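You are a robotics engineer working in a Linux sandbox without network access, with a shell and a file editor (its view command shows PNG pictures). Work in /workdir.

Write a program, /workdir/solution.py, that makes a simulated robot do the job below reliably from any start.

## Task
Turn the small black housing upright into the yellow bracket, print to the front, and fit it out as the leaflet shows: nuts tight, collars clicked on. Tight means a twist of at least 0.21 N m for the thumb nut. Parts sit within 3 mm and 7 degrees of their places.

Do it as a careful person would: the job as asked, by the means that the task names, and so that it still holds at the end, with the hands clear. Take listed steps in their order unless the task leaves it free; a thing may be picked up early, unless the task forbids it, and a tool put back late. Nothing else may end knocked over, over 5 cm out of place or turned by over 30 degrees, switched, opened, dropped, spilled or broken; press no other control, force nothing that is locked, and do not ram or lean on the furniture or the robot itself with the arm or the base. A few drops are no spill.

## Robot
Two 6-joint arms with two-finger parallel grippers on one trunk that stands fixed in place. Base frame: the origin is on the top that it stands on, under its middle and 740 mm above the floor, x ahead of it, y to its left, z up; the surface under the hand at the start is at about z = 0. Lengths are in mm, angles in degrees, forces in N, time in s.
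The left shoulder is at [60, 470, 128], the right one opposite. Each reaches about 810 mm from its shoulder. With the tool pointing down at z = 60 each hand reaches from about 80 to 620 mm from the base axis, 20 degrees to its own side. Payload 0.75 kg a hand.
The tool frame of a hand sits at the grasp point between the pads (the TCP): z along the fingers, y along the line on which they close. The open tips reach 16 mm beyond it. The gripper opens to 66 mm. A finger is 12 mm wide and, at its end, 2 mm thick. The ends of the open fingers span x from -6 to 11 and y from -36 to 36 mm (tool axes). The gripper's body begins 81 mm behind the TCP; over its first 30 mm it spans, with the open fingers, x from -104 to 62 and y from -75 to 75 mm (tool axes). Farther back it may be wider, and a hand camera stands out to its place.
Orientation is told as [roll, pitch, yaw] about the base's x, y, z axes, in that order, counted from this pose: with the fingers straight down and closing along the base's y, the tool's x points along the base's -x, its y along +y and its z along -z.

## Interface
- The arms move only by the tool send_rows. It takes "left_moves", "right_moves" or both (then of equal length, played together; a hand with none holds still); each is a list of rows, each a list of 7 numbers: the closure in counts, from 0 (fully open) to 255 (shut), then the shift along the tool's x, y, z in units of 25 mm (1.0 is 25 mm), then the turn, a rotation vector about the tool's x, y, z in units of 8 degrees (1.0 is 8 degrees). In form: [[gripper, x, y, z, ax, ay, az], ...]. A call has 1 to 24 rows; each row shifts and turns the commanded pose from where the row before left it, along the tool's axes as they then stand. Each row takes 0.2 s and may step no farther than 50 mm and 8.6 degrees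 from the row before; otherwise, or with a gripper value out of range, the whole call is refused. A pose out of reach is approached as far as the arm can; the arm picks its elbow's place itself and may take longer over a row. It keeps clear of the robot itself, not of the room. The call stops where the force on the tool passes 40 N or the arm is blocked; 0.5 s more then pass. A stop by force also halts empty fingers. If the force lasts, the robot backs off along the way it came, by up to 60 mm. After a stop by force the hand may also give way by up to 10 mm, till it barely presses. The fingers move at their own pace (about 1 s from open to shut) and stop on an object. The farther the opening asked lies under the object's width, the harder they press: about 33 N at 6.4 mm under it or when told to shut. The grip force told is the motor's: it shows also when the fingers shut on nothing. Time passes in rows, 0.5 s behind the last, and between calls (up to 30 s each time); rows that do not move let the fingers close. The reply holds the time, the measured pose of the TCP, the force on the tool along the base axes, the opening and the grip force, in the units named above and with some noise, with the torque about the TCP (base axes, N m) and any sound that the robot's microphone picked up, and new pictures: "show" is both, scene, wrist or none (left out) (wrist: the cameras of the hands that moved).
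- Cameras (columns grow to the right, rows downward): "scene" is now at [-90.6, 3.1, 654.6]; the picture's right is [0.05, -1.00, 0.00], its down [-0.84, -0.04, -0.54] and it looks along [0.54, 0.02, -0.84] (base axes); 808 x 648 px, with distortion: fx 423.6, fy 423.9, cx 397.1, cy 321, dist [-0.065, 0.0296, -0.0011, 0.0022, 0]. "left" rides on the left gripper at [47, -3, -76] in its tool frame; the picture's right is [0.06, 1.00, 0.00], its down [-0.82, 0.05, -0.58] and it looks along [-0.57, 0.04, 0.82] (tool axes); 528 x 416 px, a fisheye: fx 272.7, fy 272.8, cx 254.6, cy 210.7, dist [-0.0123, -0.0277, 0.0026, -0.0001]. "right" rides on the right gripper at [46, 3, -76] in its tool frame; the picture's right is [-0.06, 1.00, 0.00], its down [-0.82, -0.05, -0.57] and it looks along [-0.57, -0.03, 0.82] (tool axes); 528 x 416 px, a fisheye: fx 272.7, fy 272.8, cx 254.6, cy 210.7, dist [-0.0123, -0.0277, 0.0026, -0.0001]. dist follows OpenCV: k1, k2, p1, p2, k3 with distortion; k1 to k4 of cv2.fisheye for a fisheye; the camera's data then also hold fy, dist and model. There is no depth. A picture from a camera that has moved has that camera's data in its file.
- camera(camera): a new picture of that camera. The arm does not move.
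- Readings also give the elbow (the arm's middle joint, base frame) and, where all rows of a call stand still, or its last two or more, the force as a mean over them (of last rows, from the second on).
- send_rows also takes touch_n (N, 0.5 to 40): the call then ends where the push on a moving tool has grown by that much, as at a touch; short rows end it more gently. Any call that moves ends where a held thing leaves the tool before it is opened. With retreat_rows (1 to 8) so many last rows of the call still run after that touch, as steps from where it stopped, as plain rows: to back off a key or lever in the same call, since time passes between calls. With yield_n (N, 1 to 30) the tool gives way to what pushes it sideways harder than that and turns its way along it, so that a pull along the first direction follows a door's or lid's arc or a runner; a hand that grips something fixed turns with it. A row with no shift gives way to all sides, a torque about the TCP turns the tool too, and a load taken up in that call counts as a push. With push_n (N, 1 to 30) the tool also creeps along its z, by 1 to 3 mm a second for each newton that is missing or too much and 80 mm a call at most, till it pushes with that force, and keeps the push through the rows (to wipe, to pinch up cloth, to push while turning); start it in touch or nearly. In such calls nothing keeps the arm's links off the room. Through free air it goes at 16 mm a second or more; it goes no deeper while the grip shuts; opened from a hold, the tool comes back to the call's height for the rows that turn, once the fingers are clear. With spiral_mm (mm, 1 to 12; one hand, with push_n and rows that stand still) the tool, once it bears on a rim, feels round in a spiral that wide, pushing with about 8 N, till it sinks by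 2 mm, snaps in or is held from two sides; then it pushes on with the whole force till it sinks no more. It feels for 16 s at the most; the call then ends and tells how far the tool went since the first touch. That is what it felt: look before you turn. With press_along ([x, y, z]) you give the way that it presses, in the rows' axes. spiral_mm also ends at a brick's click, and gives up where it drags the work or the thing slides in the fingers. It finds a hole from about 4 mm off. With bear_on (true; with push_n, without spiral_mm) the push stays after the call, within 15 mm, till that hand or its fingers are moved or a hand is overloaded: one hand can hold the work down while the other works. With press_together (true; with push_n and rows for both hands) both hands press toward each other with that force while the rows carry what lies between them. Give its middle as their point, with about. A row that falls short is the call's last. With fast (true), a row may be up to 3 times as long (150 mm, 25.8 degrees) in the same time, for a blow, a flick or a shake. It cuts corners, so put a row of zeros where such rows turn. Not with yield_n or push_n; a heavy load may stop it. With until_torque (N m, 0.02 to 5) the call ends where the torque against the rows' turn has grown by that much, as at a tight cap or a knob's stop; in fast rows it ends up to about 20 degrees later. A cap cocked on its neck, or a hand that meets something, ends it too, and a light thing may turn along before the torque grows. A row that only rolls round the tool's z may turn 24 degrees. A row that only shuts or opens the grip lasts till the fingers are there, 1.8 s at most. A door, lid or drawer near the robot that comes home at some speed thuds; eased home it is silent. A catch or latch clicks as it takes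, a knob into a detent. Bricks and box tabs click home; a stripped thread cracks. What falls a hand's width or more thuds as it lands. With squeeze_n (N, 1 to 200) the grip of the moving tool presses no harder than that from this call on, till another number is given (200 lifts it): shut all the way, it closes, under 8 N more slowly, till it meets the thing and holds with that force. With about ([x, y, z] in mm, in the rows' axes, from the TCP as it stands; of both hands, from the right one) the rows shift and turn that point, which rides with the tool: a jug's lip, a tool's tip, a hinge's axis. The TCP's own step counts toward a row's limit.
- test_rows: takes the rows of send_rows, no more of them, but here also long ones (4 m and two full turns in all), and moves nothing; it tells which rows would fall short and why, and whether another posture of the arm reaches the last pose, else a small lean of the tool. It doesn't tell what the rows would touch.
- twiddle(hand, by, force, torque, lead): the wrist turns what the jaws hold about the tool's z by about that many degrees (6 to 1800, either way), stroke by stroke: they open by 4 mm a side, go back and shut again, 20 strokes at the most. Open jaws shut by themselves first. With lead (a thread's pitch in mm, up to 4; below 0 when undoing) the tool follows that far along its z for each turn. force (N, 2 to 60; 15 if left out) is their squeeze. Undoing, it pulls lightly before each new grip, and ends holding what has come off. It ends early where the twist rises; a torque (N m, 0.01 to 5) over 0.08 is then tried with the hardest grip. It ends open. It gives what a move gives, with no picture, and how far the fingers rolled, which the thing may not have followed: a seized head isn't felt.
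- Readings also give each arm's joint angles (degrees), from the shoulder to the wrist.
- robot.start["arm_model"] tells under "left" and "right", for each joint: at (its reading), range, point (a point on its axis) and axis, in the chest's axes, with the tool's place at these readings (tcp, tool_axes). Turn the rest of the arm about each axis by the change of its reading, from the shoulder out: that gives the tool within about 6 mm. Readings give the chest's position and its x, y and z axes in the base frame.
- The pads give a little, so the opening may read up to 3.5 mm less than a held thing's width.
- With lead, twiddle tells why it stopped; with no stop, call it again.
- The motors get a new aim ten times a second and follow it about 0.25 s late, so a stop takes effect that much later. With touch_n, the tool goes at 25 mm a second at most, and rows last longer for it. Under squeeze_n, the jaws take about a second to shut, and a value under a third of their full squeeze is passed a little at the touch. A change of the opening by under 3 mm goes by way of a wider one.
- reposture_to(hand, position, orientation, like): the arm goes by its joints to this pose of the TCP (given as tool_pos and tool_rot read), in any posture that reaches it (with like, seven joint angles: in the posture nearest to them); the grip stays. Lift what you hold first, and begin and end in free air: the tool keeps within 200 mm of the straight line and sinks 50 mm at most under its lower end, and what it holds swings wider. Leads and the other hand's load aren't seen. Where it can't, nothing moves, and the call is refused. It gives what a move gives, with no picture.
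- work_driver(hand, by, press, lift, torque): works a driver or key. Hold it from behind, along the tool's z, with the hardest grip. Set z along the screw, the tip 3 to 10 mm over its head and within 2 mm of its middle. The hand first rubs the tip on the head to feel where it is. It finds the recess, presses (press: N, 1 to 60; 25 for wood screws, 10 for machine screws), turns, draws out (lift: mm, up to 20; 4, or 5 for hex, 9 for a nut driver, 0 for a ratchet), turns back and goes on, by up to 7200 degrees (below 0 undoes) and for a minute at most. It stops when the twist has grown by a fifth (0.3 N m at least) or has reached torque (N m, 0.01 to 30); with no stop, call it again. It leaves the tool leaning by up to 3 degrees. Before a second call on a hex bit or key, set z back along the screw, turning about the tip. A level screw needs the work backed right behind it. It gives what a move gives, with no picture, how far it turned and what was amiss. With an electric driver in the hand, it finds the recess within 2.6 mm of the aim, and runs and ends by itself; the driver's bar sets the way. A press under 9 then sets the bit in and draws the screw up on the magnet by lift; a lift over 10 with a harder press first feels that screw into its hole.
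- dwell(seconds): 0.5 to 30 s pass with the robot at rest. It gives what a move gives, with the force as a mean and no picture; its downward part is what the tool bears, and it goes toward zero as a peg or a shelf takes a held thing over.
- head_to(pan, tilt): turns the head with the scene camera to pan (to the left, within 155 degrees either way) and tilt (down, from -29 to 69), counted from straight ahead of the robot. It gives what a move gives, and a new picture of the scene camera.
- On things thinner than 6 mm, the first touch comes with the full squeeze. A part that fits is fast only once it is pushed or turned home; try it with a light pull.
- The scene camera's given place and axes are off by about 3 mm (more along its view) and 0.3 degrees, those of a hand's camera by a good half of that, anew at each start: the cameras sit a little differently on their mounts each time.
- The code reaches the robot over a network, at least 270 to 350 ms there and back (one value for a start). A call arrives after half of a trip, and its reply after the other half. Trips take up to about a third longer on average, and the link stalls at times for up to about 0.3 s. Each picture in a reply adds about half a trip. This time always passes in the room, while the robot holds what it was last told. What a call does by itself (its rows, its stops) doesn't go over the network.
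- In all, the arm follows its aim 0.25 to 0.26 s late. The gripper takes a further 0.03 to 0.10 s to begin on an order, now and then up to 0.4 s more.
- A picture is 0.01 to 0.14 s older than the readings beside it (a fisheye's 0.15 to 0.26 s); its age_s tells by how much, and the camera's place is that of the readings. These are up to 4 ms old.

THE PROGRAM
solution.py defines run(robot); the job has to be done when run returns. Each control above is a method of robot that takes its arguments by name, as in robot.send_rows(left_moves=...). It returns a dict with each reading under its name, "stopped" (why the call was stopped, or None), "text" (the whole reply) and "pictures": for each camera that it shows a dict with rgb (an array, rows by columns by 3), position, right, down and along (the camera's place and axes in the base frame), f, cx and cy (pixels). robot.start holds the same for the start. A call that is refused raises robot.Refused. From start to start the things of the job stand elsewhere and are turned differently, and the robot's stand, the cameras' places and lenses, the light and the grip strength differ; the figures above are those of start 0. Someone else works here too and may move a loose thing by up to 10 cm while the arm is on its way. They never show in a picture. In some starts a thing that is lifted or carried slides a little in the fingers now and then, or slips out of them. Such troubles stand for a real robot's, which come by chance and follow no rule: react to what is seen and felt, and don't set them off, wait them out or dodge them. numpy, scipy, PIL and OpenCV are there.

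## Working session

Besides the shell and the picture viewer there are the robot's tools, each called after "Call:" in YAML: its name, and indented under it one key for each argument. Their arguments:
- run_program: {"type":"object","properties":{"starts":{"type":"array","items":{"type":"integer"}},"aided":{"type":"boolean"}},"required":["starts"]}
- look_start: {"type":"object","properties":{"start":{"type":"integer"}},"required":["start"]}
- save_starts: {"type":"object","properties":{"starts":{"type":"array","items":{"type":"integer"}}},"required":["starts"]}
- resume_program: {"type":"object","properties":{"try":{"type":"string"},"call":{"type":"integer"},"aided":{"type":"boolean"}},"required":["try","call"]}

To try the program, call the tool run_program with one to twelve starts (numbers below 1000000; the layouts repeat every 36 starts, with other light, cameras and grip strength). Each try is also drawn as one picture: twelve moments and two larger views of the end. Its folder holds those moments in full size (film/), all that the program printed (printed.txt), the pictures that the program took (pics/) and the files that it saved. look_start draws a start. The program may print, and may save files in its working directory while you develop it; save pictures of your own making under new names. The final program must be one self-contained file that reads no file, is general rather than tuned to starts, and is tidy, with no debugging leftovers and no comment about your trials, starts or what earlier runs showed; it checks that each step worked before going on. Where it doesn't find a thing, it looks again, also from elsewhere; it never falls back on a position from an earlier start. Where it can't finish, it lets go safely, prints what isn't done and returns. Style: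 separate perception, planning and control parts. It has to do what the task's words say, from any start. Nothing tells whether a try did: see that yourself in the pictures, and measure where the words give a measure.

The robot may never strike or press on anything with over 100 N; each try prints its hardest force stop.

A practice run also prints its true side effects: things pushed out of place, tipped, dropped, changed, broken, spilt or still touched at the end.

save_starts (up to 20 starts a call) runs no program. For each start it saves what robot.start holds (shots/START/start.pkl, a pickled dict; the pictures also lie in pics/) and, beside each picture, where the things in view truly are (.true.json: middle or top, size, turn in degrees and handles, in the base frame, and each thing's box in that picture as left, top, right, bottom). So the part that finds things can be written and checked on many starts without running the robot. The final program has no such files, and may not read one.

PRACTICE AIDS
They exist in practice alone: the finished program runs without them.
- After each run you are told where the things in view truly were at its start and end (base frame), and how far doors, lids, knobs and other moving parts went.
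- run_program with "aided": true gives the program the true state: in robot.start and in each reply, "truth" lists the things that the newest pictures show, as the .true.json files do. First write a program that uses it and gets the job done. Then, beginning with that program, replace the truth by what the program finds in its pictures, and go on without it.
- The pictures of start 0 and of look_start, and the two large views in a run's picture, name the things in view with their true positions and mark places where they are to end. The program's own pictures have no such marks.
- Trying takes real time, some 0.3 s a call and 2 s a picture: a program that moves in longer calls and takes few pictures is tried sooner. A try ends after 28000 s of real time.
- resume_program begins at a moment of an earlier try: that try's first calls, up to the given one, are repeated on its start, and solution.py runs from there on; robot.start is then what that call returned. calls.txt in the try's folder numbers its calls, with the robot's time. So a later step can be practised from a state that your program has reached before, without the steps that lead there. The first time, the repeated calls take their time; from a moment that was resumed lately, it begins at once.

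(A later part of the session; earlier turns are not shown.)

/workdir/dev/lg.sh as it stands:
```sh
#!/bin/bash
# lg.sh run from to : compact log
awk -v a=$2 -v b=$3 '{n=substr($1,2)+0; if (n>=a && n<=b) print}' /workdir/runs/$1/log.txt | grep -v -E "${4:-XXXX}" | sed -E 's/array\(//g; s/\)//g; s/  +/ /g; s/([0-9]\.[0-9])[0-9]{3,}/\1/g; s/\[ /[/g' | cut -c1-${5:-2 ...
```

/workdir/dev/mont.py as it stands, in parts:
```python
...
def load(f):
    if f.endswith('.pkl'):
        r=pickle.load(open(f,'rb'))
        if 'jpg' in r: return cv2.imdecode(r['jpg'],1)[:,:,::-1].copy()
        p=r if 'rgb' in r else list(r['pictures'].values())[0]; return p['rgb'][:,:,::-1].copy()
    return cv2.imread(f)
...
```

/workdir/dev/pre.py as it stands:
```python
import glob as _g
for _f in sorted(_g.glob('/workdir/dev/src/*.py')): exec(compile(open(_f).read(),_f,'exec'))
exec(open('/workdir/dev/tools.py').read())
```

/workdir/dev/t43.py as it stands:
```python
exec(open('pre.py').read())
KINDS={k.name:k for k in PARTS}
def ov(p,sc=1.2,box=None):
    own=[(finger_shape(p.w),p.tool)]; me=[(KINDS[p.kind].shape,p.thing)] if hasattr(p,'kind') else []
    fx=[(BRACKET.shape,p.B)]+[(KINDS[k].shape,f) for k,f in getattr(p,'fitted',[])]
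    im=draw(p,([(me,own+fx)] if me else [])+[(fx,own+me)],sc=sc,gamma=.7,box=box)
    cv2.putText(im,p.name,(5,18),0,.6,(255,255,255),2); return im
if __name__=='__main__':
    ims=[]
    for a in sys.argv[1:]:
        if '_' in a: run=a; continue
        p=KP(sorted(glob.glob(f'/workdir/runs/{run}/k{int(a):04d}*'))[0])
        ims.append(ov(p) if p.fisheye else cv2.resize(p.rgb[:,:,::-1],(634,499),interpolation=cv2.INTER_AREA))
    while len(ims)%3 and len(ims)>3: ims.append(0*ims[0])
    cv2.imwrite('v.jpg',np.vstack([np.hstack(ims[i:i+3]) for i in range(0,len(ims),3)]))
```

Call:
run_program:
  starts: [110,170,119,120]

```text
start 110: the program ran to its end; ended at 2084 s after 846 calls; force stops 0; side effects: guide nut0 on the floor; picture: runs/031_start110/film.png
truly, at the start (base frame, mm): small black housing middle [366.0, 197.0, 19.0], turned -104.0 degrees; green spring middle [367.0, 346.0, 23.0], turned -147.0 degrees; white slider middle [414.0, 321.0, 7.0], turned -152.0 degrees; toe clamp middle [466.0, -112.0, 6.0], turned 115.0 degrees; grey hose spout middle [377.0, -326.0, 25.0], turned 126.0 degrees; toe clamp middle [436.0, -18.0, 6.0], turned -142.0 degrees; grey hose spout middle [60.0, -116.0, 25.0], turned -38.0 degrees; thumb nut middle [147.0, -377.0, 8.0], turned -175.0 degrees; orange collar middle [464.0, -354.0, 10.0], turned -89.0 degrees; thumb nut middle [243.0, -347.0, 8.0], turned 145.0 degrees; orange collar middle [351.0, -403.0, 10.0], turned -104.0 degrees; leaflet middle [658.0, 23.0, 133.0], turned -88.0 degrees
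truly, at the end (base frame, mm): small black housing middle [305.0, -50.0, 99.0], turned -90.0 degrees; green spring middle [367.0, 346.0, 23.0], turned -147.0 degrees; white slider middle [414.0, 321.0, 7.0], turned -152.0 degrees; toe clamp middle [304.0, 37.0, 66.0], turned 90.0 degrees; grey hose spout middle [377.0, -326.0, 25.0], turned 126.0 degrees; toe clamp middle [306.0, -136.0, 66.0], turned -90.0 degrees; grey hose spout middle [60.0, -116.0, 25.0], turned -38.0 degrees; orange collar middle [464.0, -354.0, 10.0], turned -89.0 degrees; thumb nut middle [305.0, -155.0, 80.0], turned 153.0 degrees; orange collar middle [351.0, -403.0, 10.0], turned -104.0 degrees
solution.py:2182: UserWarning: Gimbal lock detected. Setting third angle to zero since it is not possible to uniquely determine all angles.
  arm, goal = self.bring(step)
Could not fit the housing: the housing has slipped out of the fingers.
Could not fit the housing: the housing has slipped out of the fingers.
Could not fit the left thumb nut: the thumb nut has shifted too far in the fingers.
Could not fit the left thumb nut: a thumb nut is not to be seen.
Could not fit the left thumb nut: a thumb nut is not to be seen.
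Could not fit the left thumb nut: a thumb nut is not to be seen.
Could not fit the left thumb nut: a thumb nut is not to be seen.
Could not fit the left thumb nut: a thumb nut is not to be seen.
Could not fit the left thumb nut: a thumb nut is not to be seen.
Not done: fit the left thumb nut, tighten the left thumb nut, fit the spring, fit the slider, fit the short spout, fit the tall spout, fit the short collar, fit the tall collar.

start 170: the program ran to its end; ended at 1326 s after 651 calls; force stops 0; side effects: none; picture: runs/031_start170/film.png
truly, at the start (base frame, mm): small black housing middle [109.0, 273.0, 19.0], turned -74.0 degrees; green spring middle [257.0, -78.0, 23.0], turned 164.0 degrees; white slider middle [299.0, 66.0, 7.0], turned -87.0 degrees; toe clamp middle [-84.0, -270.0, 6.0], turned -50.0 degrees; grey hose spout middle [273.0, -28.0, 25.0], turned -34.0 degrees; toe clamp middle [-91.0, -22.0, 6.0], turned 45.0 degrees; grey hose spout middle [250.0, -320.0, 25.0], turned 9.0 degrees; thumb nut middle [169.0, -207.0, 8.0], turned -95.0 degrees; orange collar middle [228.0, -215.0, 10.0], turned 70.0 degrees; thumb nut middle [119.0, -352.0, 8.0], turned -56.0 degrees; orange collar middle [342.0, -318.0, 10.0], turned 101.0 degrees; leaflet middle [467.0, 4.0, 133.0], turned -88.0 degrees
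truly, at the end (base frame, mm): small black housing middle [155.0, 0.0, 99.0], turned -90.0 degrees; green spring middle [155.0, 30.0, 135.0], turned 177.0 degrees; white slider middle [155.0, 30.0, 164.0], turned -95.0 degrees; toe clamp middle [156.0, -86.0, 66.0], turned -90.0 degrees; grey hose spout middle [155.0, -31.0, 142.0], turned -19.0 degrees; toe clamp middle [155.0, 86.0, 66.0], turned 90.0 degrees; grey hose spout middle [155.0, 29.0, 197.0], turned 39.0 degrees; thumb nut middle [155.0, -105.0, 80.0], turned -71.0 degrees; orange collar middle [155.0, 30.0, 184.0], turned 85.0 degrees; thumb nut middle [155.0, 105.0, 80.0], turned -107.0 degrees; orange collar middle [155.0, -30.0, 129.0], turned 146.0 degrees
Could not fit the left thumb nut: the thumb nut has slipped out of the fingers.
The cable guide is assembled.

start 119: the program ran to its end; ended at 1617 s after 810 calls; force stops 0; side effects: none; picture: runs/031_start119/film.png
truly, at the start (base frame, mm): small black housing middle [271.0, 188.0, 19.0], turned -93.0 degrees; green spring middle [382.0, 305.0, 23.0], turned 36.0 degrees; white slider middle [404.0, 354.0, 7.0], turned -73.0 degrees; toe clamp middle [319.0, -242.0, 6.0], turned -54.0 degrees; grey hose spout middle [474.0, 106.0, 25.0], turned 22.0 degrees; toe clamp middle [102.0, -137.0, 6.0], turned 19.0 degrees; grey hose spout middle [132.0, -267.0, 25.0], turned -22.0 degrees; thumb nut middle [210.0, -237.0, 8.0], turned 168.0 degrees; orange collar middle [424.0, -261.0, 10.0], turned -120.0 degrees; thumb nut middle [323.0, -415.0, 8.0], turned -81.0 degrees; orange collar middle [470.0, -388.0, 10.0], turned -117.0 degrees; leaflet middle [651.0, -166.0, 133.0], turned -87.0 degrees
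truly, at the end (base frame, mm): small black housing middle [305.0, -49.0, 99.0], turned -90.0 degrees; green spring middle [305.0, -18.0, 135.0], turned -149.0 degrees; white slider middle [305.0, -19.0, 164.0], turned 109.0 degrees; toe clamp middle [306.0, 36.0, 66.0], turned 90.0 degrees; grey hose spout middle [305.0, -20.0, 197.0], turned 113.0 degrees; toe clamp middle [305.0, -136.0, 66.0], turned -90.0 degrees; grey hose spout middle [305.0, -79.0, 142.0], turned -159.0 degrees; thumb nut middle [305.0, -155.0, 80.0], turned 130.0 degrees; orange collar middle [305.0, -79.0, 129.0], turned 165.0 degrees; thumb nut middle [305.0, 55.0, 80.0], turned 55.0 degrees; orange collar middle [305.0, -19.0, 184.0], turned -72.0 degrees
Could not fit the short spout: it does not go in.
The cable guide is assembled.

start 120: the program ran to its end; ended at 1377 s after 729 calls; force stops 0; side effects: none; picture: runs/031_start120/film.png
truly, at the start (base frame, mm): small black housing middle [86.0, 288.0, 19.0], turned -99.0 degrees; green spring middle [227.0, 342.0, 23.0], turned 32.0 degrees; white slider middle [330.0, 149.0, 7.0], turned 129.0 degrees; toe clamp middle [231.0, -418.0, 6.0], turned -35.0 degrees; grey hose spout middle [337.0, 250.0, 25.0], turned -2.0 degrees; toe clamp middle [322.0, 90.0, 6.0], turned -155.0 degrees; grey hose spout middle [183.0, -152.0, 25.0], turned -91.0 degrees; thumb nut middle [130.0, -210.0, 8.0], turned -70.0 degrees; orange collar middle [380.0, -176.0, 10.0], turned -107.0 degrees; thumb nut middle [60.0, -243.0, 8.0], turned -113.0 degrees; orange collar middle [292.0, -291.0, 10.0], turned -107.0 degrees; leaflet middle [501.0, 90.0, 133.0], turned -86.0 degrees
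truly, at the end (base frame, mm): small black housing middle [154.0, 51.0, 99.0], turned -90.0 degrees; green spring middle [154.0, 81.0, 135.0], turned 4.0 degrees; white slider middle [155.0, 81.0, 164.0], turned 97.0 degrees; toe clamp middle [156.0, 137.0, 66.0], turned 91.0 degrees; grey hose spout middle [154.0, 21.0, 142.0], turned -32.0 degrees; toe clamp middle [155.0, -36.0, 66.0], turned -91.0 degrees; grey hose spout middle [154.0, 81.0, 197.0], turned 116.0 degrees; thumb nut middle [155.0, 155.0, 80.0], turned -105.0 degrees; orange collar middle [154.0, 21.0, 129.0], turned -77.0 degrees; thumb nut middle [155.0, -55.0, 80.0], turned -160.0 degrees; orange collar middle [154.0, 81.0, 184.0], turned 132.0 degrees
Could not fit the left thumb nut: the thumb nut has slipped out of the fingers.
The cable guide is assembled.
```

```bash
cd /workdir/dev; ./lg.sh 031_start110 30 135 'lower|localise|patch' 230 | head -60; grep -n "left thumb" ../runs/031_start110/log.txt | head -5
```

```text
[30] calibrate right [47.3 3. -80.2] 0.98 293 [-0.1 -0.2 1.6 0.1 -0. -0.1]
[30] TASK take stock t 68.4 cpu 19
[30] TASK fit the housing t 68.4 cpu 19
[32] SURVEY ousing[366. 197.]L collar[464. -354.] collar[351. -404.] mb nut[242. -347.] mb nut[146. -378.] spring[367. 347.] spout[60. -116.] spout[378. -327.] clamp[435. -18.] clamp[465. -112.] slider[414. 321.] [566.7 19.8]
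[32] PLAN housing [280.9 217.3 18.7] [('left', [0., -90., 0.], [205.4, 240.3, 18.7], 5, ('left', [0., -48., 0.], [150., -40., 0.], 15, ('right', [0., -10., 0.], [304.3, -49.8, 12. ], 8]
[35] edges [(0.57, 248, [1.3, 0.8, -0.6, -0.2, -0.2, -0.5]]
[35] measure housing [1.4 1.5 -1. -0.2 -0.2 -0.5]
[40] closed 41.4 [-0.2 0.8 1.4 0.3 0.1 0.1]
[43] load 0.54 [0.8 1. -0.4] [-0.3 0. -0.5]
[46] load 0.52 [0.1 0.1 -0.3] [-0.1 -0.2 -0.1]
[50] down [-1.7 2.5 1.1 0.4 0.5 -0.2] [0.4, -0.4, 2.4]
[53] PLAN housing [203.7 242.8 18.7] [('left', [0., -48., 0.], [150., -40., 0.], 15, ('right', [0., -10., 0.], [304.3, -49.8, 12. ], 8]
[56] edges [(0.88, 269, [1.7, 2.6, -0.4, 0.1, -0.3, -0.4]]
[56] measure housing [1.9 3.3 -0.9 0.1 -0.3 -0.4]
[61] closed 41.3 [-0.4 0.6 0.8 0.4 0.2 0.1]
[62] ! stopped in row 9 (left hand: the held thing left the tool; the commanded pose is now the measured one
[62] TROUBLE fit the housing the housing has slipped out of the fingers
[67] SURVEY ousing[285. 225.]L collar[464. -354.] collar[351. -404.] mb nut[242. -347.] mb nut[146. -378.] spring[367. 347.] spout[60. -116.] clamp[465. -112.] spout[378. -327.] slider[414. 321.] clamp[435. -18.] [566.7 21.3]
[67] PLAN housing [200.4 245.4 18.7] [('left', [0., -48., 0.], [150., -40., 0.], 15, ('right', [0., -10., 0.], [304.3, -49.8, 12. ], 8]
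[70] edges [(0.85, 267, [2.3, 1. , -0.5, 0.1, -0.3, -0.6]]
[70] measure housing [2.5 1.8 -1. 0.1 -0.3 -0.6]
[75] closed 41.8 [-0.1 -0.5 1.1 0.2 0.2 0. ]
[78] load 0.67 [0.7 -0.6 0.5] [0.3 0. -0. ]
[79] ! stopped in row 18 (left hand: the held thing left the tool; the commanded pose is now the measured one
[79] TROUBLE fit the housing the housing has slipped out of the fingers
[84] SURVEY ousing[158. -47.] collar[464. -354.] collar[351. -404.] mb nut[242. -347.] mb nut[146. -378.] spring[367. 347.] spout[59. -116.] spout[378. -327.] clamp[465. -112.] slider[414. 321.] clamp[435. -18.] [566.7 19.8]
[84] PLAN housing [158.3 -47.1 0. ] [('right', [0., -10., 0.], [304.3, -49.8, 12. ], 8]
[87] edges [(0.62, 335, [-3.1, 0.5, 0. , 0.1, -0.3, 1.1]]
[87] measure housing [-2.7 0.5 0. 0.1 -0.3 1.1]
[92] closed 41.4 [-0.5 0.3 -0.5 -0.2 0. 0.1]
[95] load 0.72 [-0.2 -0.3 -0.1] [-0. -0.8 0. ]
[98] load 0.62 [0. -0.2 -0. ] [-0.2 0.4 0.1]
[102] load 0.52 [-0. -0.2 -0. ] [-0.2 0.5 0.1]
[105] feel 0 [0.1 -3.4 41.2] F [-1.6, -2.7, -4.2]
[106] feel 0 [-1.3 -2.2 33.3] F [1.4, 2.9, 0.0]
[107] feel 0 [-0.5 -1.5 27.4] F [0.5, 0.7, 0.8]
[108] feel 0 [-1.2 -3.9 15.4] F [1.6, 3.3, 0.0]
[109] feel 0 [-0.3 -1.5 6.9] F [1.4, 1.6, -0.6]
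[110] feel 0 [0.1 -1.2 2.1] F [-1.0, -2.0, 8.8]
[111] feel 0 [-0. -1.1 2.1] F [-1.8, 0.4, 10.3]
[114] load 0.52 [-0.1 -0.4 -0.1] [-0.3 0.2 0. ]
[114] home [-0.2 -1.9 2.7 -1.2 0.2 -0. ]
[119] in place 0.59 286 [-0.3 -0.7 0.1 0.1 -0.1 -0.2]
[119] confirm housing True
[119] TASK fit the right toe clamp t 296.6 cpu 102
[121] SURVEY collar[464. -354.] collar[351. -404.] mb nut[242. -347.] mb nut[146. -378.] spring[367. 347.] spout[60. -116.] spout[378. -327.] clamp[465. -112.] slider[414. 321.] clamp[435. -18.] [566.7 21.3]
[121] PLAN right toe clamp [435.3 -17.9 0. ] [('right', [180., -12., 0.], [304.4, -137.4, 60.6], 11]
[124] silhouettes [0.94]
[124] edges [(0.97, 131, [-1.4, -0.9, 0.9, 0.1, -0.1, 0.4]]
[124] measure toe clamp [1.5 -0.9 0.9 0.1 -0.1 -1.1]
[129] closed 21.8 [0.7 0. 0.1 -0.1 0.1 -0. ]
[133] load 0.93 [0.3 -0. -0.3] [-0. -0.6 0.1]
311:[311] TASK fit the left thumb nut t 671.2 cpu 148
313:[313] PLAN left thumb nut [ 146.2 -377.9    0. ] [('right', array([45., 32.,  0.]), array([304.2,  55.3,  80.1]), 24)]
332:[336] TROUBLE fit the left thumb nut the thumb nut has shifted too far in the fingers
377:[429] TROUBLE fit the left thumb nut a thumb nut is not to be seen
417:[509] TROUBLE fit the left thumb nut a thumb nut is not to be seen
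```

```bash
cd /workdir/dev; python3 - <<'E'
import pickle
C=pickle.load(open('/workdir/runs/031_start110/calls.pkl','rb'))['calls']
for k,name,a,r in C:
    if name=='send_rows' and (60<=k<=64 or 75<=k<=81) : print(k,len(a.get('left_moves',[])),[r.get(x) for x in ('t','left_tool_pos','left_tool_rot','left_force','left_torque','left_width','left_grip_force','heard')], r['stopped'])
E
./lg.sh 031_start110 311 345 'localise|patch' 200; python3 t43.py 031_start110 78 317 327 331 335 336
```

```text
60 2 [156.5, [349.0, 235.6, 32.9], [-4.2, 41.7, -12.9], [-0.3, -0.1, -0.5], [-0.02, 0.0, -0.01], 61.8, 0.1, None] None
61 1 [158.5, [349.1, 235.6, 33.0], [-4.2, 41.7, -12.9], [0.1, 0.1, 0.3], [0.0, 0.01, -0.03], 41.3, 22.1, None] None
62 12 [161.1, [349.0, 235.7, 113.8], [-5.0, 40.9, -13.7], [1.6, -0.3, 1.7], [0.02, 0.14, 0.01], 0.0, 17.4, None] stopped in row 9 (left hand): the held thing left the tool; the commanded pose is now the measured one
63 1 [162.2, [348.6, 235.9, 113.3], [-5.0, 40.9, -13.6], [0.9, -0.3, 1.4], [0.02, 0.1, -0.02], 0.0, 17.3, None] None
64 1 [163.4, [348.5, 236.0, 113.1], [-5.0, 41.0, -13.7], [-1.8, -0.4, 1.2], [0.05, 0.04, -0.01], 10.1, 0.0, None] None
75 1 [191.4, [345.9, 237.4, 32.6], [-3.9, 41.8, -12.7], [-1.6, 1.3, 1.3], [0.0, 0.0, -0.01], 41.8, 21.7, None] None
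76 12 [194.7, [347.0, 239.8, 151.2], [-3.9, 41.9, -13.6], [0.1, 0.1, -3.8], [-0.01, -0.32, 0.03], 41.5, 21.7, None] None
77 2 [195.9, [347.2, 239.0, 150.7], [-3.9, 41.7, -13.4], [3.3, -1.8, -1.5], [0.05, -0.1, -0.01], 41.5, 21.8, None] None
79 18 [202.8, [155.8, -1.6, 163.2], [-2.9, -46.2, -25.2], [-0.1, 1.4, -0.4], [-0.09, 0.03, -0.07], 0.0, 17.0, None] stopped in row 18 (left hand): the held thing left the tool; the commanded pose is now the measured one
80 1 [203.8, [155.9, -1.6, 163.2], [-2.9, -46.2, -25.2], [1.0, 1.3, -0.7], [-0.1, 0.04, -0.07], 0.0, 17.2, None] None
81 1 [205.1, [155.9, -1.6, 163.3], [-2.8, -46.2, -25.2], [0.1, 1.4, 0.3], [-0.05, 0.06, -0.09], 10.0, 0.0, None] None
[311] in place 0.63 56 [-0.5 -0.1 -0.1 -0.1 -0.1 -0. ]
[311] TASK fit the left thumb nut t 671.2 cpu 148
[313] SURVEY collar[351. -404.] collar[464. -354.] mb nut[146. -378.] spring[367. 347.] spout[60. -116.] spout[376. -325.] slider[414. 321.] [566.7 19.8]
[313] PLAN left thumb nut [146.2 -377.9 0. ] [('right', [45., 32., 0.], [304.2, 55.3, 80.1], 24]
[316] silhouettes [0.76]
[316] edges [(1.0, 65, [0.2, 0. , 0.2, -0. , 0. , -0. ]]
[316] measure thumb nut [0.2 1.4 0.2 -0. 0. -0. ]
[317] lower 12 [0.1 0.8 -0.2] [0.2 0.1 -0.1]
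[318] lower 4 [-1.2 -0.7 -0.7] [0.2 0.1 -0.1]
[319] lower 0 [0. -0.4 0.2] [-0.1 -0.1 0.3]
[321] closed 28.3 [-0. 0.7 -0.2 -0.1 -0. 0.3]
[326] load 0.69 [-5.6 -0.3 -1.1] [0. -45.3 -0.1]
[329] load 0.95 [-0.2 0.2 -0. ] [-0.1 -8.1 0. ]
[332] load 0.98 [-0. 0.1 -0. ] [-0. -0.2 -0. ]
[333] lower 27.5 [-0.5 0.4 1. ] [0.2 -0. -0.2]
[334] lower 21.5 [0.3 0.4 -0.2] [0.2 0.2 -0.1]
[336] load 0.95 [0. 0. -0.] [0. -0. 0.1]
[336] TROUBLE fit the left thumb nut the thumb nut has shifted too far in the fingers
[340] ! heard: thud
[345] SURVEY collar[464. -354.] collar[351. -404.] spring[367. 347.] spout[60. -116.] spout[378. -327.] slider[414. 321.] [566.7 21.3]
[345] SEARCH [400. -40. 10.] 87Traceback (most recent call last):
  File "/workdir/dev/t43.py", line 12, in <module>
    p=KP(sorted(glob.glob(f'/workdir/runs/{run}/k{int(a):04d}*'))[0])
         ~~~~~~~~~~~~~~~~~~~~~~~~~~~~~~~~~~~~~~~~~~~~~~~~~~~~~~~~^^^
IndexError: list index out of range
```

```bash
cd /workdir/dev; python3 - <<'E'
import pickle
C=pickle.load(open('/workdir/runs/031_start110/calls.pkl','rb'))['calls']
for k,name,a,r in C:
    if name=='send_rows' and (321<=k<=343) : print(k,len(a.get('right_moves',[])),a.get('push_n'),[r.get(x) for x in ('t','right_tool_pos','right_tool_rot','right_force','right_width','right_grip_force','heard')], r['stopped'])
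E
python3 t43.py 031_start110 78 316 326 329 332 336
```

```text
321 1 None [692.9, [154.0, -366.6, 15.1], [-2.3, 30.9, 41.3], [0.3, -0.1, -0.7], 28.3, 21.8, None] None
322 4 None [694.6, [153.5, -368.1, 41.4], [-2.6, 31.2, 41.3], [0.8, 1.1, -13.4], 28.2, 21.9, None] None
323 24 None [702.8, [230.9, 7.1, 114.9], [-1.7, 32.6, 156.2], [0.0, -6.4, -1.7], 28.3, 22.4, None] None
324 5 None [704.6, [292.9, 60.2, 118.7], [-1.2, 32.0, 177.3], [-1.8, -6.3, -1.8], 28.3, 21.9, None] None
325 2 None [705.9, [293.1, 61.3, 119.9], [-1.3, 32.1, 177.5], [0.1, -3.1, -1.7], 28.3, 22.2, None] None
327 8 None [712.7, [285.9, 61.8, 121.1], [-13.3, 76.4, 167.7], [1.3, -1.5, 0.5], 28.3, 21.7, None] None
328 3 None [714.1, [285.7, 62.1, 121.5], [-12.5, 76.4, 168.4], [-0.2, -4.1, -0.3], 28.3, 22.1, None] None
330 3 None [717.0, [284.9, 63.1, 115.7], [-27.9, 83.7, 153.0], [0.3, 0.3, 0.0], 28.3, 22.0, None] None
331 3 None [718.5, [284.6, 62.7, 115.7], [-25.0, 84.0, 155.9], [0.5, 0.2, -1.6], 28.3, 21.8, None] None
333 2 None [720.6, [285.4, 62.3, 110.9], [-24.3, 84.1, 156.8], [0.0, 0.6, 1.2], 28.3, 21.6, None] None
334 2 None [721.9, [286.2, 62.2, 103.5], [-25.4, 84.3, 155.7], [0.1, -3.5, 0.7], 28.3, 21.7, None] None
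335 2 None [723.1, [286.2, 62.4, 103.4], [-23.3, 84.5, 157.9], [0.0, -2.3, -0.6], 28.3, 22.1, None] None
337 24 2.5 [730.7, [286.2, 63.3, 98.9], [-26.8, 84.5, 154.4], [-0.2, -6.1, 3.7], 28.3, 21.8, None] None
338 2 None [731.9, [286.2, 63.5, 99.1], [-24.4, 84.6, 156.8], [0.0, -2.8, -0.8], 28.3, 22.2, None] None
339 1 None [733.2, [286.2, 63.7, 99.5], [-27.8, 84.6, 153.4], [-0.3, -2.0, -0.2], 40.1, 0.1, None] None
340 4 None [734.9, [285.7, 64.0, 124.1], [-25.4, 84.8, 155.9], [0.5, 0.0, -2.3], 40.1, 0.1, 'thud'] None
341 3 None [736.3, [285.8, 64.3, 125.0], [-27.4, 84.9, 153.9], [-0.2, -0.8, 0.0], 40.1, 0.0, None] None
342 5 None [738.2, [285.4, 64.1, 169.6], [-25.4, 85.1, 156.0], [0.7, -0.9, -0.8], 40.1, 0.1, None] None
343 24 None [751.4, [258.8, -370.9, 245.8], [1.6, 21.3, 47.6], [4.2, 2.4, 1.6], 40.1, 0.0, None] None
```

View /workdir/dev/v.jpg

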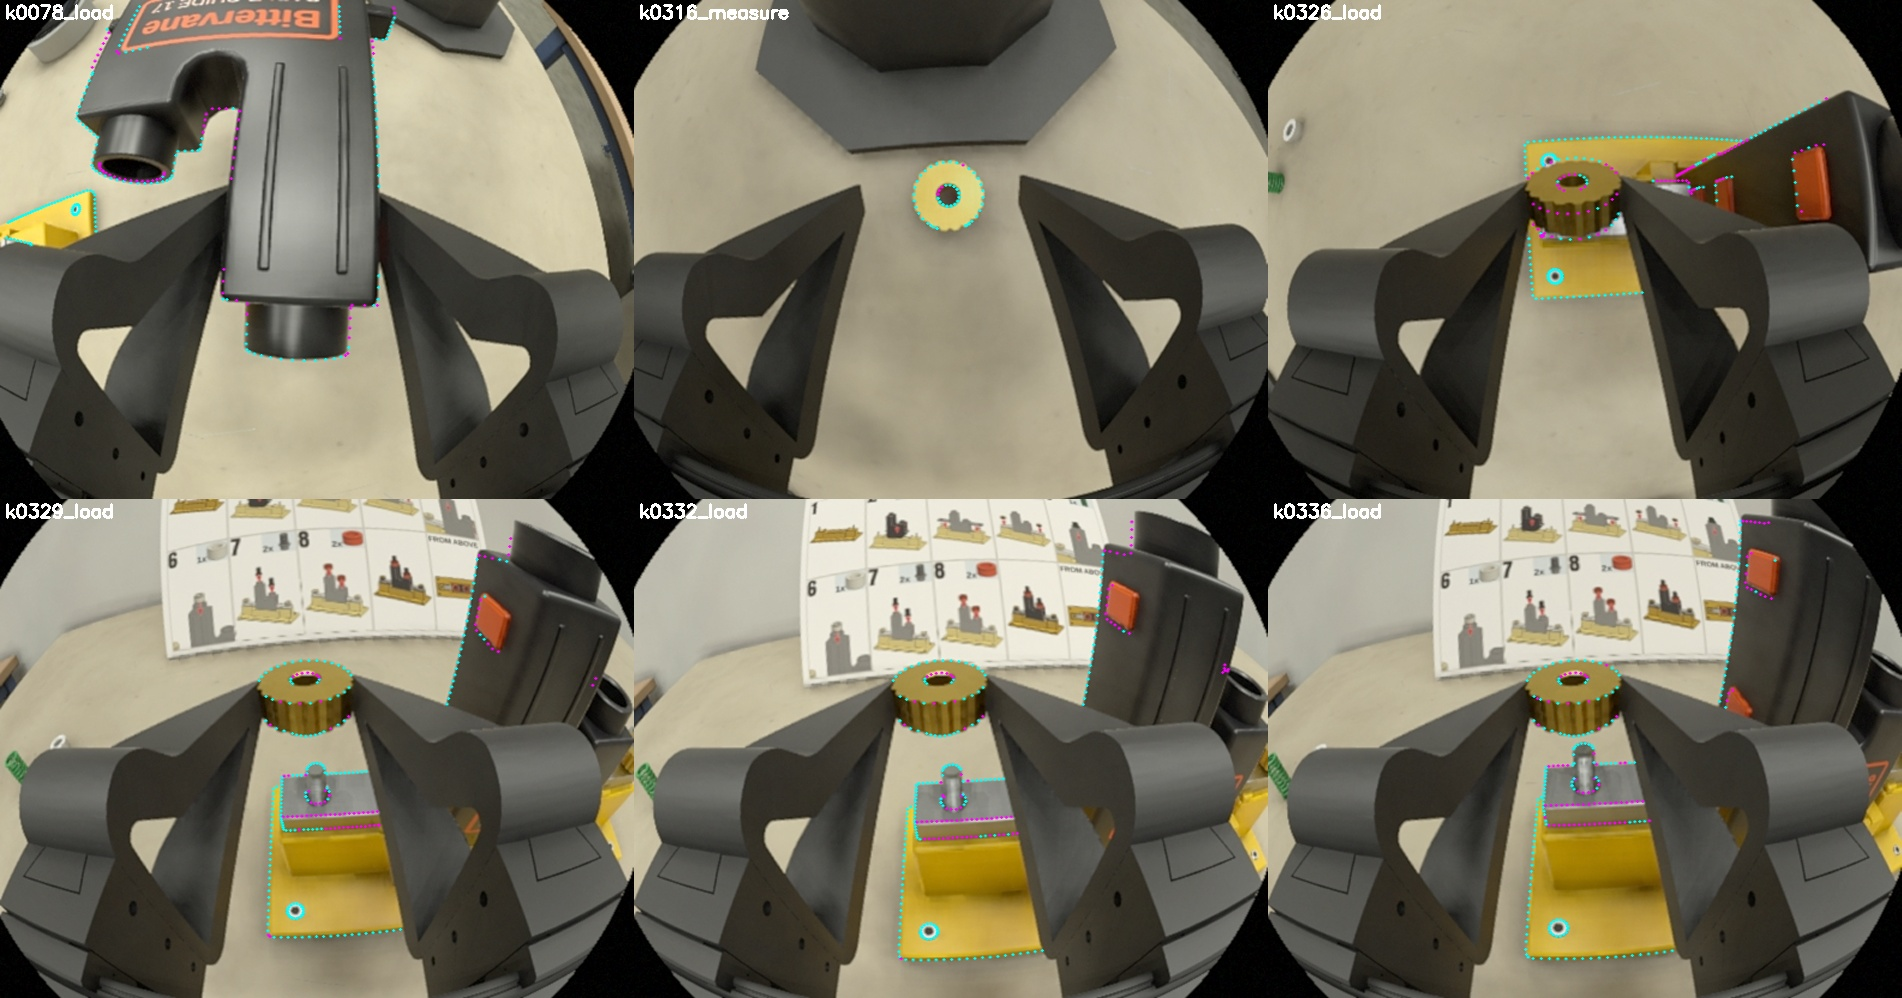

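```bash
cd /workdir/dev; wc -l src/*.py; cat src/60_job.py
```

```text
    84 src/00_head.py
   120 src/10_shapes.py
   158 src/15_things.py
   238 src/20_vision.py
    53 src/25_locate.py
   215 src/27_survey.py
    59 src/30_calib.py
   194 src/40_plan.py
   183 src/45_choose.py
   204 src/47_bench.py
   331 src/50_arm.py
   408 src/60_job.py
  2247 total
# ======================================================================================
# Control: the job
# ======================================================================================

class Job:
    def __init__(self, robot):
        self.link = Link(robot)
        self.arms = {side: Arm(self.link, side) for side in ('left', 'right')}
        self.bench = Bench({side: arm.linkage for side, arm in self.arms.items()})

    def tasks(self):
        """What has to be done, in order."""
        yield 'find the bracket', self.find_bracket
        for side in self.arms:
            yield f'calibrate the {side} arm', partial(self.calibrate, side)
        yield 'take stock', self.take_stock
        for step in self.bench.steps:
            yield f'fit the {step.name}', partial(self.fit, step)
            if step.kind is NUT:
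                yield f'tighten the {step.name}', partial(self.screw_down, step)

    def insist(self, name, task, tries=7):
        """Tries a task until it has worked, and withdraws after each try that has not. Tells whether it has."""
        for _ in range(tries):
            try:
                task()
                return True
            except Trouble as trouble:
                print(f'Could not {name}: {trouble}.')
                log('TROUBLE', name, trouble)
                if isinstance(trouble, Mishap):
                    self.bench.fallen.add(trouble.kind)
                    self.bench.lost[trouble.kind] = trouble.place
                self.withdraw()
        return False

    # ---- moving about

    def go(self, arm, goal):
        """Takes a clear route to a tool pose."""
        load = (arm.held.kind.shape, arm.in_hand) if arm.held else None
        opening = max(arm.opening, FULL_OPENING * (1 - arm.closure / 255))
        path = plan_route(Surroundings(arm.linkage, self.bench.bodies(), opening, load), arm.tool, goal)
        if path:
            arm.parked = False
            if arm.follow(path):
                return
        self.bench.failed.append((arm.side, goal))
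        raise Trouble('the arm was stopped on its way' if path else 'there is no clear route')

    def park(self, *arms):
        for arm in arms or self.arms.values():
            if not arm.parked:
                self.go(arm, parking_pose(arm.linkage))
                arm.parked = True

    def use(self, side):
        """An arm, with the other one out of its way."""
        self.park(*(arm for arm in self.arms.values() if arm.side != side))
        return self.arms[side]

    def withdraw(self):
        """Leaves what a hand holds on the table, and parks the arms."""
        for arm in self.arms.values():
            with suppress(Trouble):
                if arm.held:
                    self.put_away(arm)
            for _ in range(3):
                with suppress(Trouble):
                    if not arm.parked:
                        arm.relax()
                        if arm.closure == closure_for(0):
                            arm.set_fingers(arm.opening + 10)
                        arm.rise(45)
                        self.park(arm)

    # ---- looking

    def survey(self):
        """Takes in the table with the scene camera, and returns its top view."""
        self.park()
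        picture = self.link.picture('scene')
        correct_scene_camera(picture, [arm.linkage.shoulder for arm in self.arms.values()])
        view = self.bench.take_in(picture)
        keep(picture, 'scene', B=self.bench.bracket and self.bench.bracket.pose, loose=[(t.kind.name, t.pose) for t in self.bench.loose])
        log('SURVEY', *[f'{t.kind.name[-6:]}{t.middle[:2].round()}' + ('' if t.pose[2, 2] > 0.9 else 'L') for t in self.bench.loose], self.bench.leaflet and self.bench.leaflet.pose[:2, 3])
        return view

    def find_bracket(self):
        self.bench.take_in(self.link.picture('scene'))
        self.park()
        self.bench.bracket, self.bench.loose = None, []  # the arms may have hidden them in part
        self.bench.find_wall(self.link.picture('scene'))
        self.survey()
        for pan in (35, -35, 0):
            if not self.bench.bracket:
                self.link.call('head_to', pan=pan, tilt=50)
                self.survey()
        if not self.bench.bracket:
            raise Trouble('it is not to be seen')

    def observe(self, arm):
        """A picture from a hand at rest, whose pose is corrected by the bracket in it."""
        arm.relax()
        picture = arm.look()
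        fit = arm.localise(picture, [self.bench.bracket.body], self.bench.clutter())
        log('localise', round(fit.score, 2), fit.count, fit.step)
        return picture

    def looks_at(self, target, count):
        """So many hands' pictures of a point, from different sides, each with its arm."""
        for side, view in itertools.islice(self.bench.views_of(target), 0, None, 3):
            with suppress(Trouble):
                arm = self.use(side)
                arm.closure = closure_for(FULL_OPENING)
                self.go(arm, view)
                count -= 1
                yield arm, self.observe(arm)
            if count == 0:
                return

    def search(self, kind, view):
        """Looks with the hands where a part was lost and where the scene camera cannot, until none of a kind is missing."""
        bench = self.bench
        places = bench.hiding_places(view)
        first = [bench.lost[kind] * [1, 1, 0] + 10 * UP] if kind in bench.lost else []
        for _ in range(24):
            if not bench.lacks(kind) or not len(places):
                break
            place = first.pop() if first else bench.likeliest(places, kind)
            log('SEARCH', place, len(places))
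            if look := next(self.looks_at(place, 1), None):
                arm, picture = look
                places = places[~bench.search_in(picture, arm.own_bodies(picture)).shows(places)]
                keep(picture, 'search', B=bench.bracket.pose, w=arm.opening, loose=[(t.kind.name, t.pose) for t in bench.loose])
            places = places[np.linalg.norm(places - place, axis=1) > (30 if look else 80)]
        if bench.lacks(kind):
            bench.disproved.clear()
            raise Trouble(f'a {kind.name} is not to be seen')

    def take_stock(self):
        """Looks for the parts that are hidden from the outset. What is not found is looked for again when it is needed."""
        for kind in filter(self.bench.lacks, PARTS):
            with suppress(Trouble):
                self.search(kind, self.survey())

    def calibrate(self, side):
        """Learns an arm's errors from a few views of the bracket."""
        arm, good = self.use(side), 0
        for goal in calibration_views(Surroundings(arm.linkage, self.bench.bodies(), FULL_OPENING), self.bench.bracket):
            with suppress(Trouble):
                self.go(arm, goal)
                arm.relax()
                picture = arm.look()
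                arm.calibrate_mount(picture)
                fit = arm.localise(picture, [self.bench.bracket.body], self.bench.clutter())
                log('calibrate', arm.side, arm.mount[:3, 3], round(fit.score, 2), fit.count, fit.step)
                keep(picture, 'cal', B=self.bench.bracket.pose)
                good += fit.score > 0.7
            if good == 4:
                return
        if good < 2:
            raise Trouble('its camera does not find the bracket')

    # ---- picking up and putting down

    def pick(self, arm, thing, grasp):
        """Takes a thing up, or returns False if it turns out to rest elsewhere."""
        kind, bench = thing.kind, self.bench
        arm.closure = closure_for(bench.opening_for(arm.side, thing, thing.pose @ grasp))
        self.go(arm, shifted(thing.pose @ grasp, 42 * UP))
        picture = self.observe(arm)
        seen = locate(picture, thing, bench.bodies(thing) + arm.own_bodies(picture), kind in bench.fallen)
        keep(picture, 'measure', B=bench.bracket.pose, thing=(seen or thing).pose, kind=kind.name, w=arm.opening, prior=thing.pose)
        if not seen:
            bench.disprove(thing)
            bench.failed.append((arm.side, arm.tool))
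            raise Trouble(f'the {kind.name} is not where it was')
        off, thing.pose = difference(seen.pose, thing.pose), seen.pose
        log('measure', kind.name, off)
        if np.linalg.norm(off) > 16:
            return False
        goal = thing.pose @ grasp
        if arm.come_down(goal):
            arm.set_fingers(0)
        log('closed', arm.opening, difference(goal, arm.tool))
        if abs(arm.opening - kind.width) > 7:
            bench.failed.append((arm.side, goal))
            raise Mishap(kind, goal, f'the fingers did not get hold of the {kind.name}')
        bench.loose.remove(thing)
        arm.take(thing, carry(grasp, TIP))
        arm.rise(pick_up_lift(kind, goal))
        if kind.swing:
            self.measure_load(arm, self.observe(arm))
            arm.as_gripped = arm.in_hand
        return True

    def measure_load(self, arm, picture):
        """Corrects the pose of the held thing in the hand."""
        others = [(finger_shape(arm.opening), picture.tool)] + self.bench.bodies()
        in_hand, score = fit_held(picture, arm.held.kind, arm.as_gripped, others)
        log('load', round(score, 2), carry(in_hand, arm.held.kind.grip) - carry(arm.as_gripped, arm.held.kind.grip), turn_vector(in_hand[:3, :3] @ arm.as_gripped[:3, :3].T))
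        if score > 0.35:
            arm.in_hand = in_hand
        keep(picture, 'load', B=self.bench.bracket.pose, thing=picture.tool @ arm.in_hand, kind=arm.held.kind.name, w=arm.opening, gripped=arm.as_gripped, fitted=[(t.kind.name, t.pose) for t in self.bench.placed])

    def hold_at(self, arm, frame):
        """Brings the held thing to a pose, also if it has slid in the fingers on the way. Returns a picture from there."""
        for _ in range(3):
            self.go(arm, frame @ inverse(arm.in_hand))
            picture, before = self.observe(arm), arm.in_hand
            self.measure_load(arm, picture)
            if np.linalg.norm(difference(arm.in_hand, before) * [1, 1, 1, 2, 2, 2]) < 8:
                return picture
            arm.as_gripped = arm.in_hand
        raise Trouble(f'the {arm.held.kind.name} does not stay put in the fingers')

    def set_down(self, arm, goal):
        """Leaves the held thing on the table."""
        thing = arm.held
        self.hold_at(arm, shifted(goal, 26 * UP))
        arm.lower(goal @ inverse(arm.in_hand), (14, 6), carry(arm.in_hand, thing.kind.middle))
        arm.sink(20)
        log('down', difference(arm.tool @ arm.in_hand, goal), arm.read('force'))
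        thing.pose = shifted(goal, difference(arm.tool @ arm.in_hand, goal)[:3] * [1, 1, 0])
        self.bench.loose.append(thing)
        arm.let_go()

    def put_away(self, arm):
        """Frees a hand: onto a free spot if there is a way to one, else onto what is under it."""
        for goal in itertools.islice(self.bench.chooser(arm.held).ways_down(arm.side, arm.tool, arm.in_hand), 4):
            with suppress(Trouble):
                self.set_down(arm, goal)
            if not arm.held:
                return
        arm.sink(300)
        arm.let_go()

    def make_room(self):
        """Moves the parts that the upright housing would put out of reach."""
        for _ in range(5):
            thing, transfer = self.bench.plan_clearing()
            if not thing:
                return
            log('CLEAR', thing.kind.name, thing.middle, transfer.side, tool_angles(transfer.grasp), transfer.goal[:3, 3])
            arm = self.use(transfer.side)
            if self.pick(arm, thing, transfer.grasp):
                self.set_down(arm, transfer.goal)

    def bring(self, step):
        """Gets a part for a step into a hand, by way of the table if need be. Returns the arm and the part's goal."""
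        for _ in range(6):
            thing, plan = self.bench.plan(step)
            if not plan:
                for thing in self.bench.parts(step.kind):
                    self.bench.disprove(thing)  # a closer look may show that it rests otherwise
                raise Trouble(f'no {step.kind.name} can be reached')
            log('PLAN', step.name, thing.pose[:3, 3], [(t.side, tool_angles(t.grasp), t.goal[:3, 3], round(t.effort)) for t in plan])
            arm = self.use(plan[0].side)
            if self.pick(arm, thing, plan[0].grasp):
                if len(plan) == 1:
                    return arm, plan[0].goal
                self.set_down(arm, plan[0].goal)
        raise Trouble(f'the {step.kind.name} does not get to its place')

    # ---- fitting

    def on_seat(self, arm, picture, step, goal):
        """The goal, corrected by where a picture shows the tower or the spout that the part goes to."""
        if not step.base:
            return goal
        base = self.bench.fitted[step.base]
        fit = fit_seat(picture, base, step.place[:3, 3] + step.entry * UP, arm.own_bodies(picture) + self.bench.bodies(base))
        log('seat', round(fit.score, 2), fit.count, fit.step)
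        return fit.motion @ goal if fit.score > 0.4 and fit.count > 18 else goal

    def align(self, arm, step, goal):
        """Holds the part just over its place, lined up by the camera. Returns the corrected goal."""
        picture = self.hold_at(arm, goal @ pose(step.aside + (step.entry + 24) * UP))
        near = self.on_seat(arm, picture, step, goal) @ pose(np.multiply(step.aside, 0.5))
        arm.lower(near @ inverse(arm.in_hand), (step.entry + 18, step.entry + 12), carry(arm.in_hand, step.point))
        picture = self.observe(arm)
        self.measure_load(arm, picture)
        goal = self.on_seat(arm, picture, step, goal)
        if Surroundings(arm.linkage, self.bench.bodies(), arm.opening).clearance(shifted(goal, step.within * UP) @ inverse(arm.in_hand)) < -2:
            raise Trouble(f'the {step.kind.name} has shifted too far in the fingers')
        return goal

    def insert(self, arm, step, goal, offset):
        """Feels the held part into its place. Tells whether it is there."""
        clicks = self.link.clicks
        if not step.snug:
            arm.lower(goal @ inverse(arm.in_hand), (step.entry + 7, step.entry + 3), carry(arm.in_hand, step.point))
        elif arm.tip_in(shifted(goal, step.entry * UP), offset, min(5, step.entry / 2)):
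            self.measure_load(arm, self.observe(arm))
            goal = shifted(goal, difference(arm.tool @ arm.in_hand, goal)[:3] * [1, 1, 0])
        else:
            return False
        if not arm.feel_in(goal @ inverse(arm.in_hand), carry(arm.in_hand, step.point), step.within, twist=1.2 * (not step.kind.round)):
            return False
        if step.kind is COLLAR:
            return arm.click_on(clicks + 1) or arm.click_on(clicks + 1)
        self.measure_load(arm, self.observe(arm))
        log('home', difference(arm.tool @ arm.in_hand, goal))
        return carry(arm.tool @ arm.in_hand, step.point)[2] - carry(goal, step.point)[2] < step.within + 1.5

    def seat(self, arm, step, goal):
        """Gets the held part into its place, and returns that as it was seen."""
        for offset in (0, -2, 2, 0) if step.snug else (0, 0, 0):
            seen = self.align(arm, step, goal)
            if self.insert(arm, step, seen, offset):
                return seen
            log('NOT IN', step.name)
            arm.rise(max(5, seen[2, 3] + step.entry + 15 - (arm.tool @ arm.in_hand)[2, 3]))
        self.bench.failed.append((arm.side, arm.tool))
        raise Trouble('it does not go in')

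    def confirm(self, step, arm, picture):
        """Books a step as done if a hand's picture shows its part in place."""
        bench, thing = self.bench, self.bench.presumed
        keep(picture, 'after', B=bench.bracket.pose, w=arm.opening, thing=thing.pose, kind=thing.kind.name, fitted=[(t.kind.name, t.pose) for t in bench.fitted.values()])
        if step.sinks:
            thing = shows_in_bore(picture, step.kind, thing.pose[:3, 3] + (step.sinks + step.entry) * UP) and thing
        else:
            thing = find_in_place(picture, thing, bench.bodies(thing) + arm.own_bodies(picture))
        log('confirm', step.name, bool(thing))
        if thing:
            bench.fitted[step.name], bench.presumed = thing, None
        return bool(thing)

    def fit(self, step):
        """One try at a step of the leaflet."""
        bench, view = self.bench, self.survey()
        if bench.lacks(step.kind):
            if bench.presumed and any(self.confirm(step, *look) for look in self.looks_at(bench.presumed.middle, 3)):
                return
            self.search(step.kind, view)
        bench.presumed = None
        if step.kind is HOUSING:
            self.make_room()
        goal = bench.goal(step)
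        try:
            arm, goal = self.bring(step)
            goal = self.seat(arm, step, goal)
            arm.let_go()
        except Mishap:
            bench.presumed = Thing(step.kind, shifted(goal, -step.sinks * UP))
            raise
        bench.presumed = Thing(step.kind, shifted(goal, -step.sinks * UP))
        if not self.confirm(step, arm, self.observe(arm)):
            raise Trouble('it is not seen in its place')

    def screw_down(self, step):
        """Runs a nut down its stud in strokes of the last joint, and tightens it."""
        bench, nut = self.bench, self.bench.fitted[step.name]
        grip = bench.goal(step)[:3, 3] * [1, 1, 0] + (PEDESTAL_TOP + CLAMP.height + 8) * UP
        side, start, stroke = bench.plan_turning(nut, grip)
        log('strokes', side, stroke, start is not None and tool_angles(start))
        if not side:
            raise Trouble('there is no room to turn it')
        arm, middle, wide = self.use(side), start @ pose(rotation=turn(stroke / 2 * UP)), NUT.width + 10
        arm.closure = closure_for(wide + 2)
        self.go(arm, shifted(middle, 36 * UP))
        self.observe(arm)
        arm.come_down(middle, FINGER_TIP * UP)

        def rolled():
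            return turn_vector(start[:3, :3].T @ arm.tool[:3, :3])[2]

        turned, twist = 0.0, 0.0
        try:
            for _ in range(int(4000 / stroke) + 6):
                arm.roll(wide, -rolled())
                miss = arm.miss(middle, FINGER_TIP * UP)
                if not -1.8 < miss[2] < 3.5 or np.hypot(*miss[:2]) > 3:
                    arm.lower(shifted(arm.tool, 0.7 * miss), [0])
                if np.linalg.norm(arm.miss(middle, FINGER_TIP * UP)) > 6:
                    raise Trouble('the fingers are not round it')
                free = arm.roll(0, stroke, pace=24 if turned < 1800 else 12, until_torque=0.18)
                turned += rolled()
                log('stroke', round(turned), round(rolled()), -arm.miss(middle, FINGER_TIP * UP), arm.opening, round(arm.twist, 2), arm.read('force'))
                if abs(arm.opening - NUT.width) > 4:
                    raise Trouble('the fingers have lost it')
                if not free:
                    arm.roll(wide, -rolled())
                    arm.set_fingers(0)
                    twist = arm.tighten(min(stroke, 39))
                    if twist > TWIST_ENOUGH:
                        break
        finally:
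            arm.roll(wide, stroke / 2 - rolled())
        arm.rise(35)
        log('TIGHT', twist, turned)
        if twist <= TWIST_ENOUGH:
            raise Trouble('it does not get tight')
        nut.pose = pose(grip - 8 * UP)
        looks = itertools.chain([(arm, self.observe(arm))], self.looks_at(nut.middle, 3))
        if not any(find_in_place(picture, nut, bench.bodies(nut) + arm.own_bodies(picture)) for arm, picture in looks):
            raise Trouble('it is not seen down on its clamp')


def run(robot):
    job = Job(robot)
    tasks = list(job.tasks())
    while tasks and job.insist(*tasks[0]):
        tasks.pop(0)
    job.withdraw()
    print('Not done: ' + ', '.join(name for name, _ in tasks) + '.' if tasks else 'The cable guide is assembled.')
```

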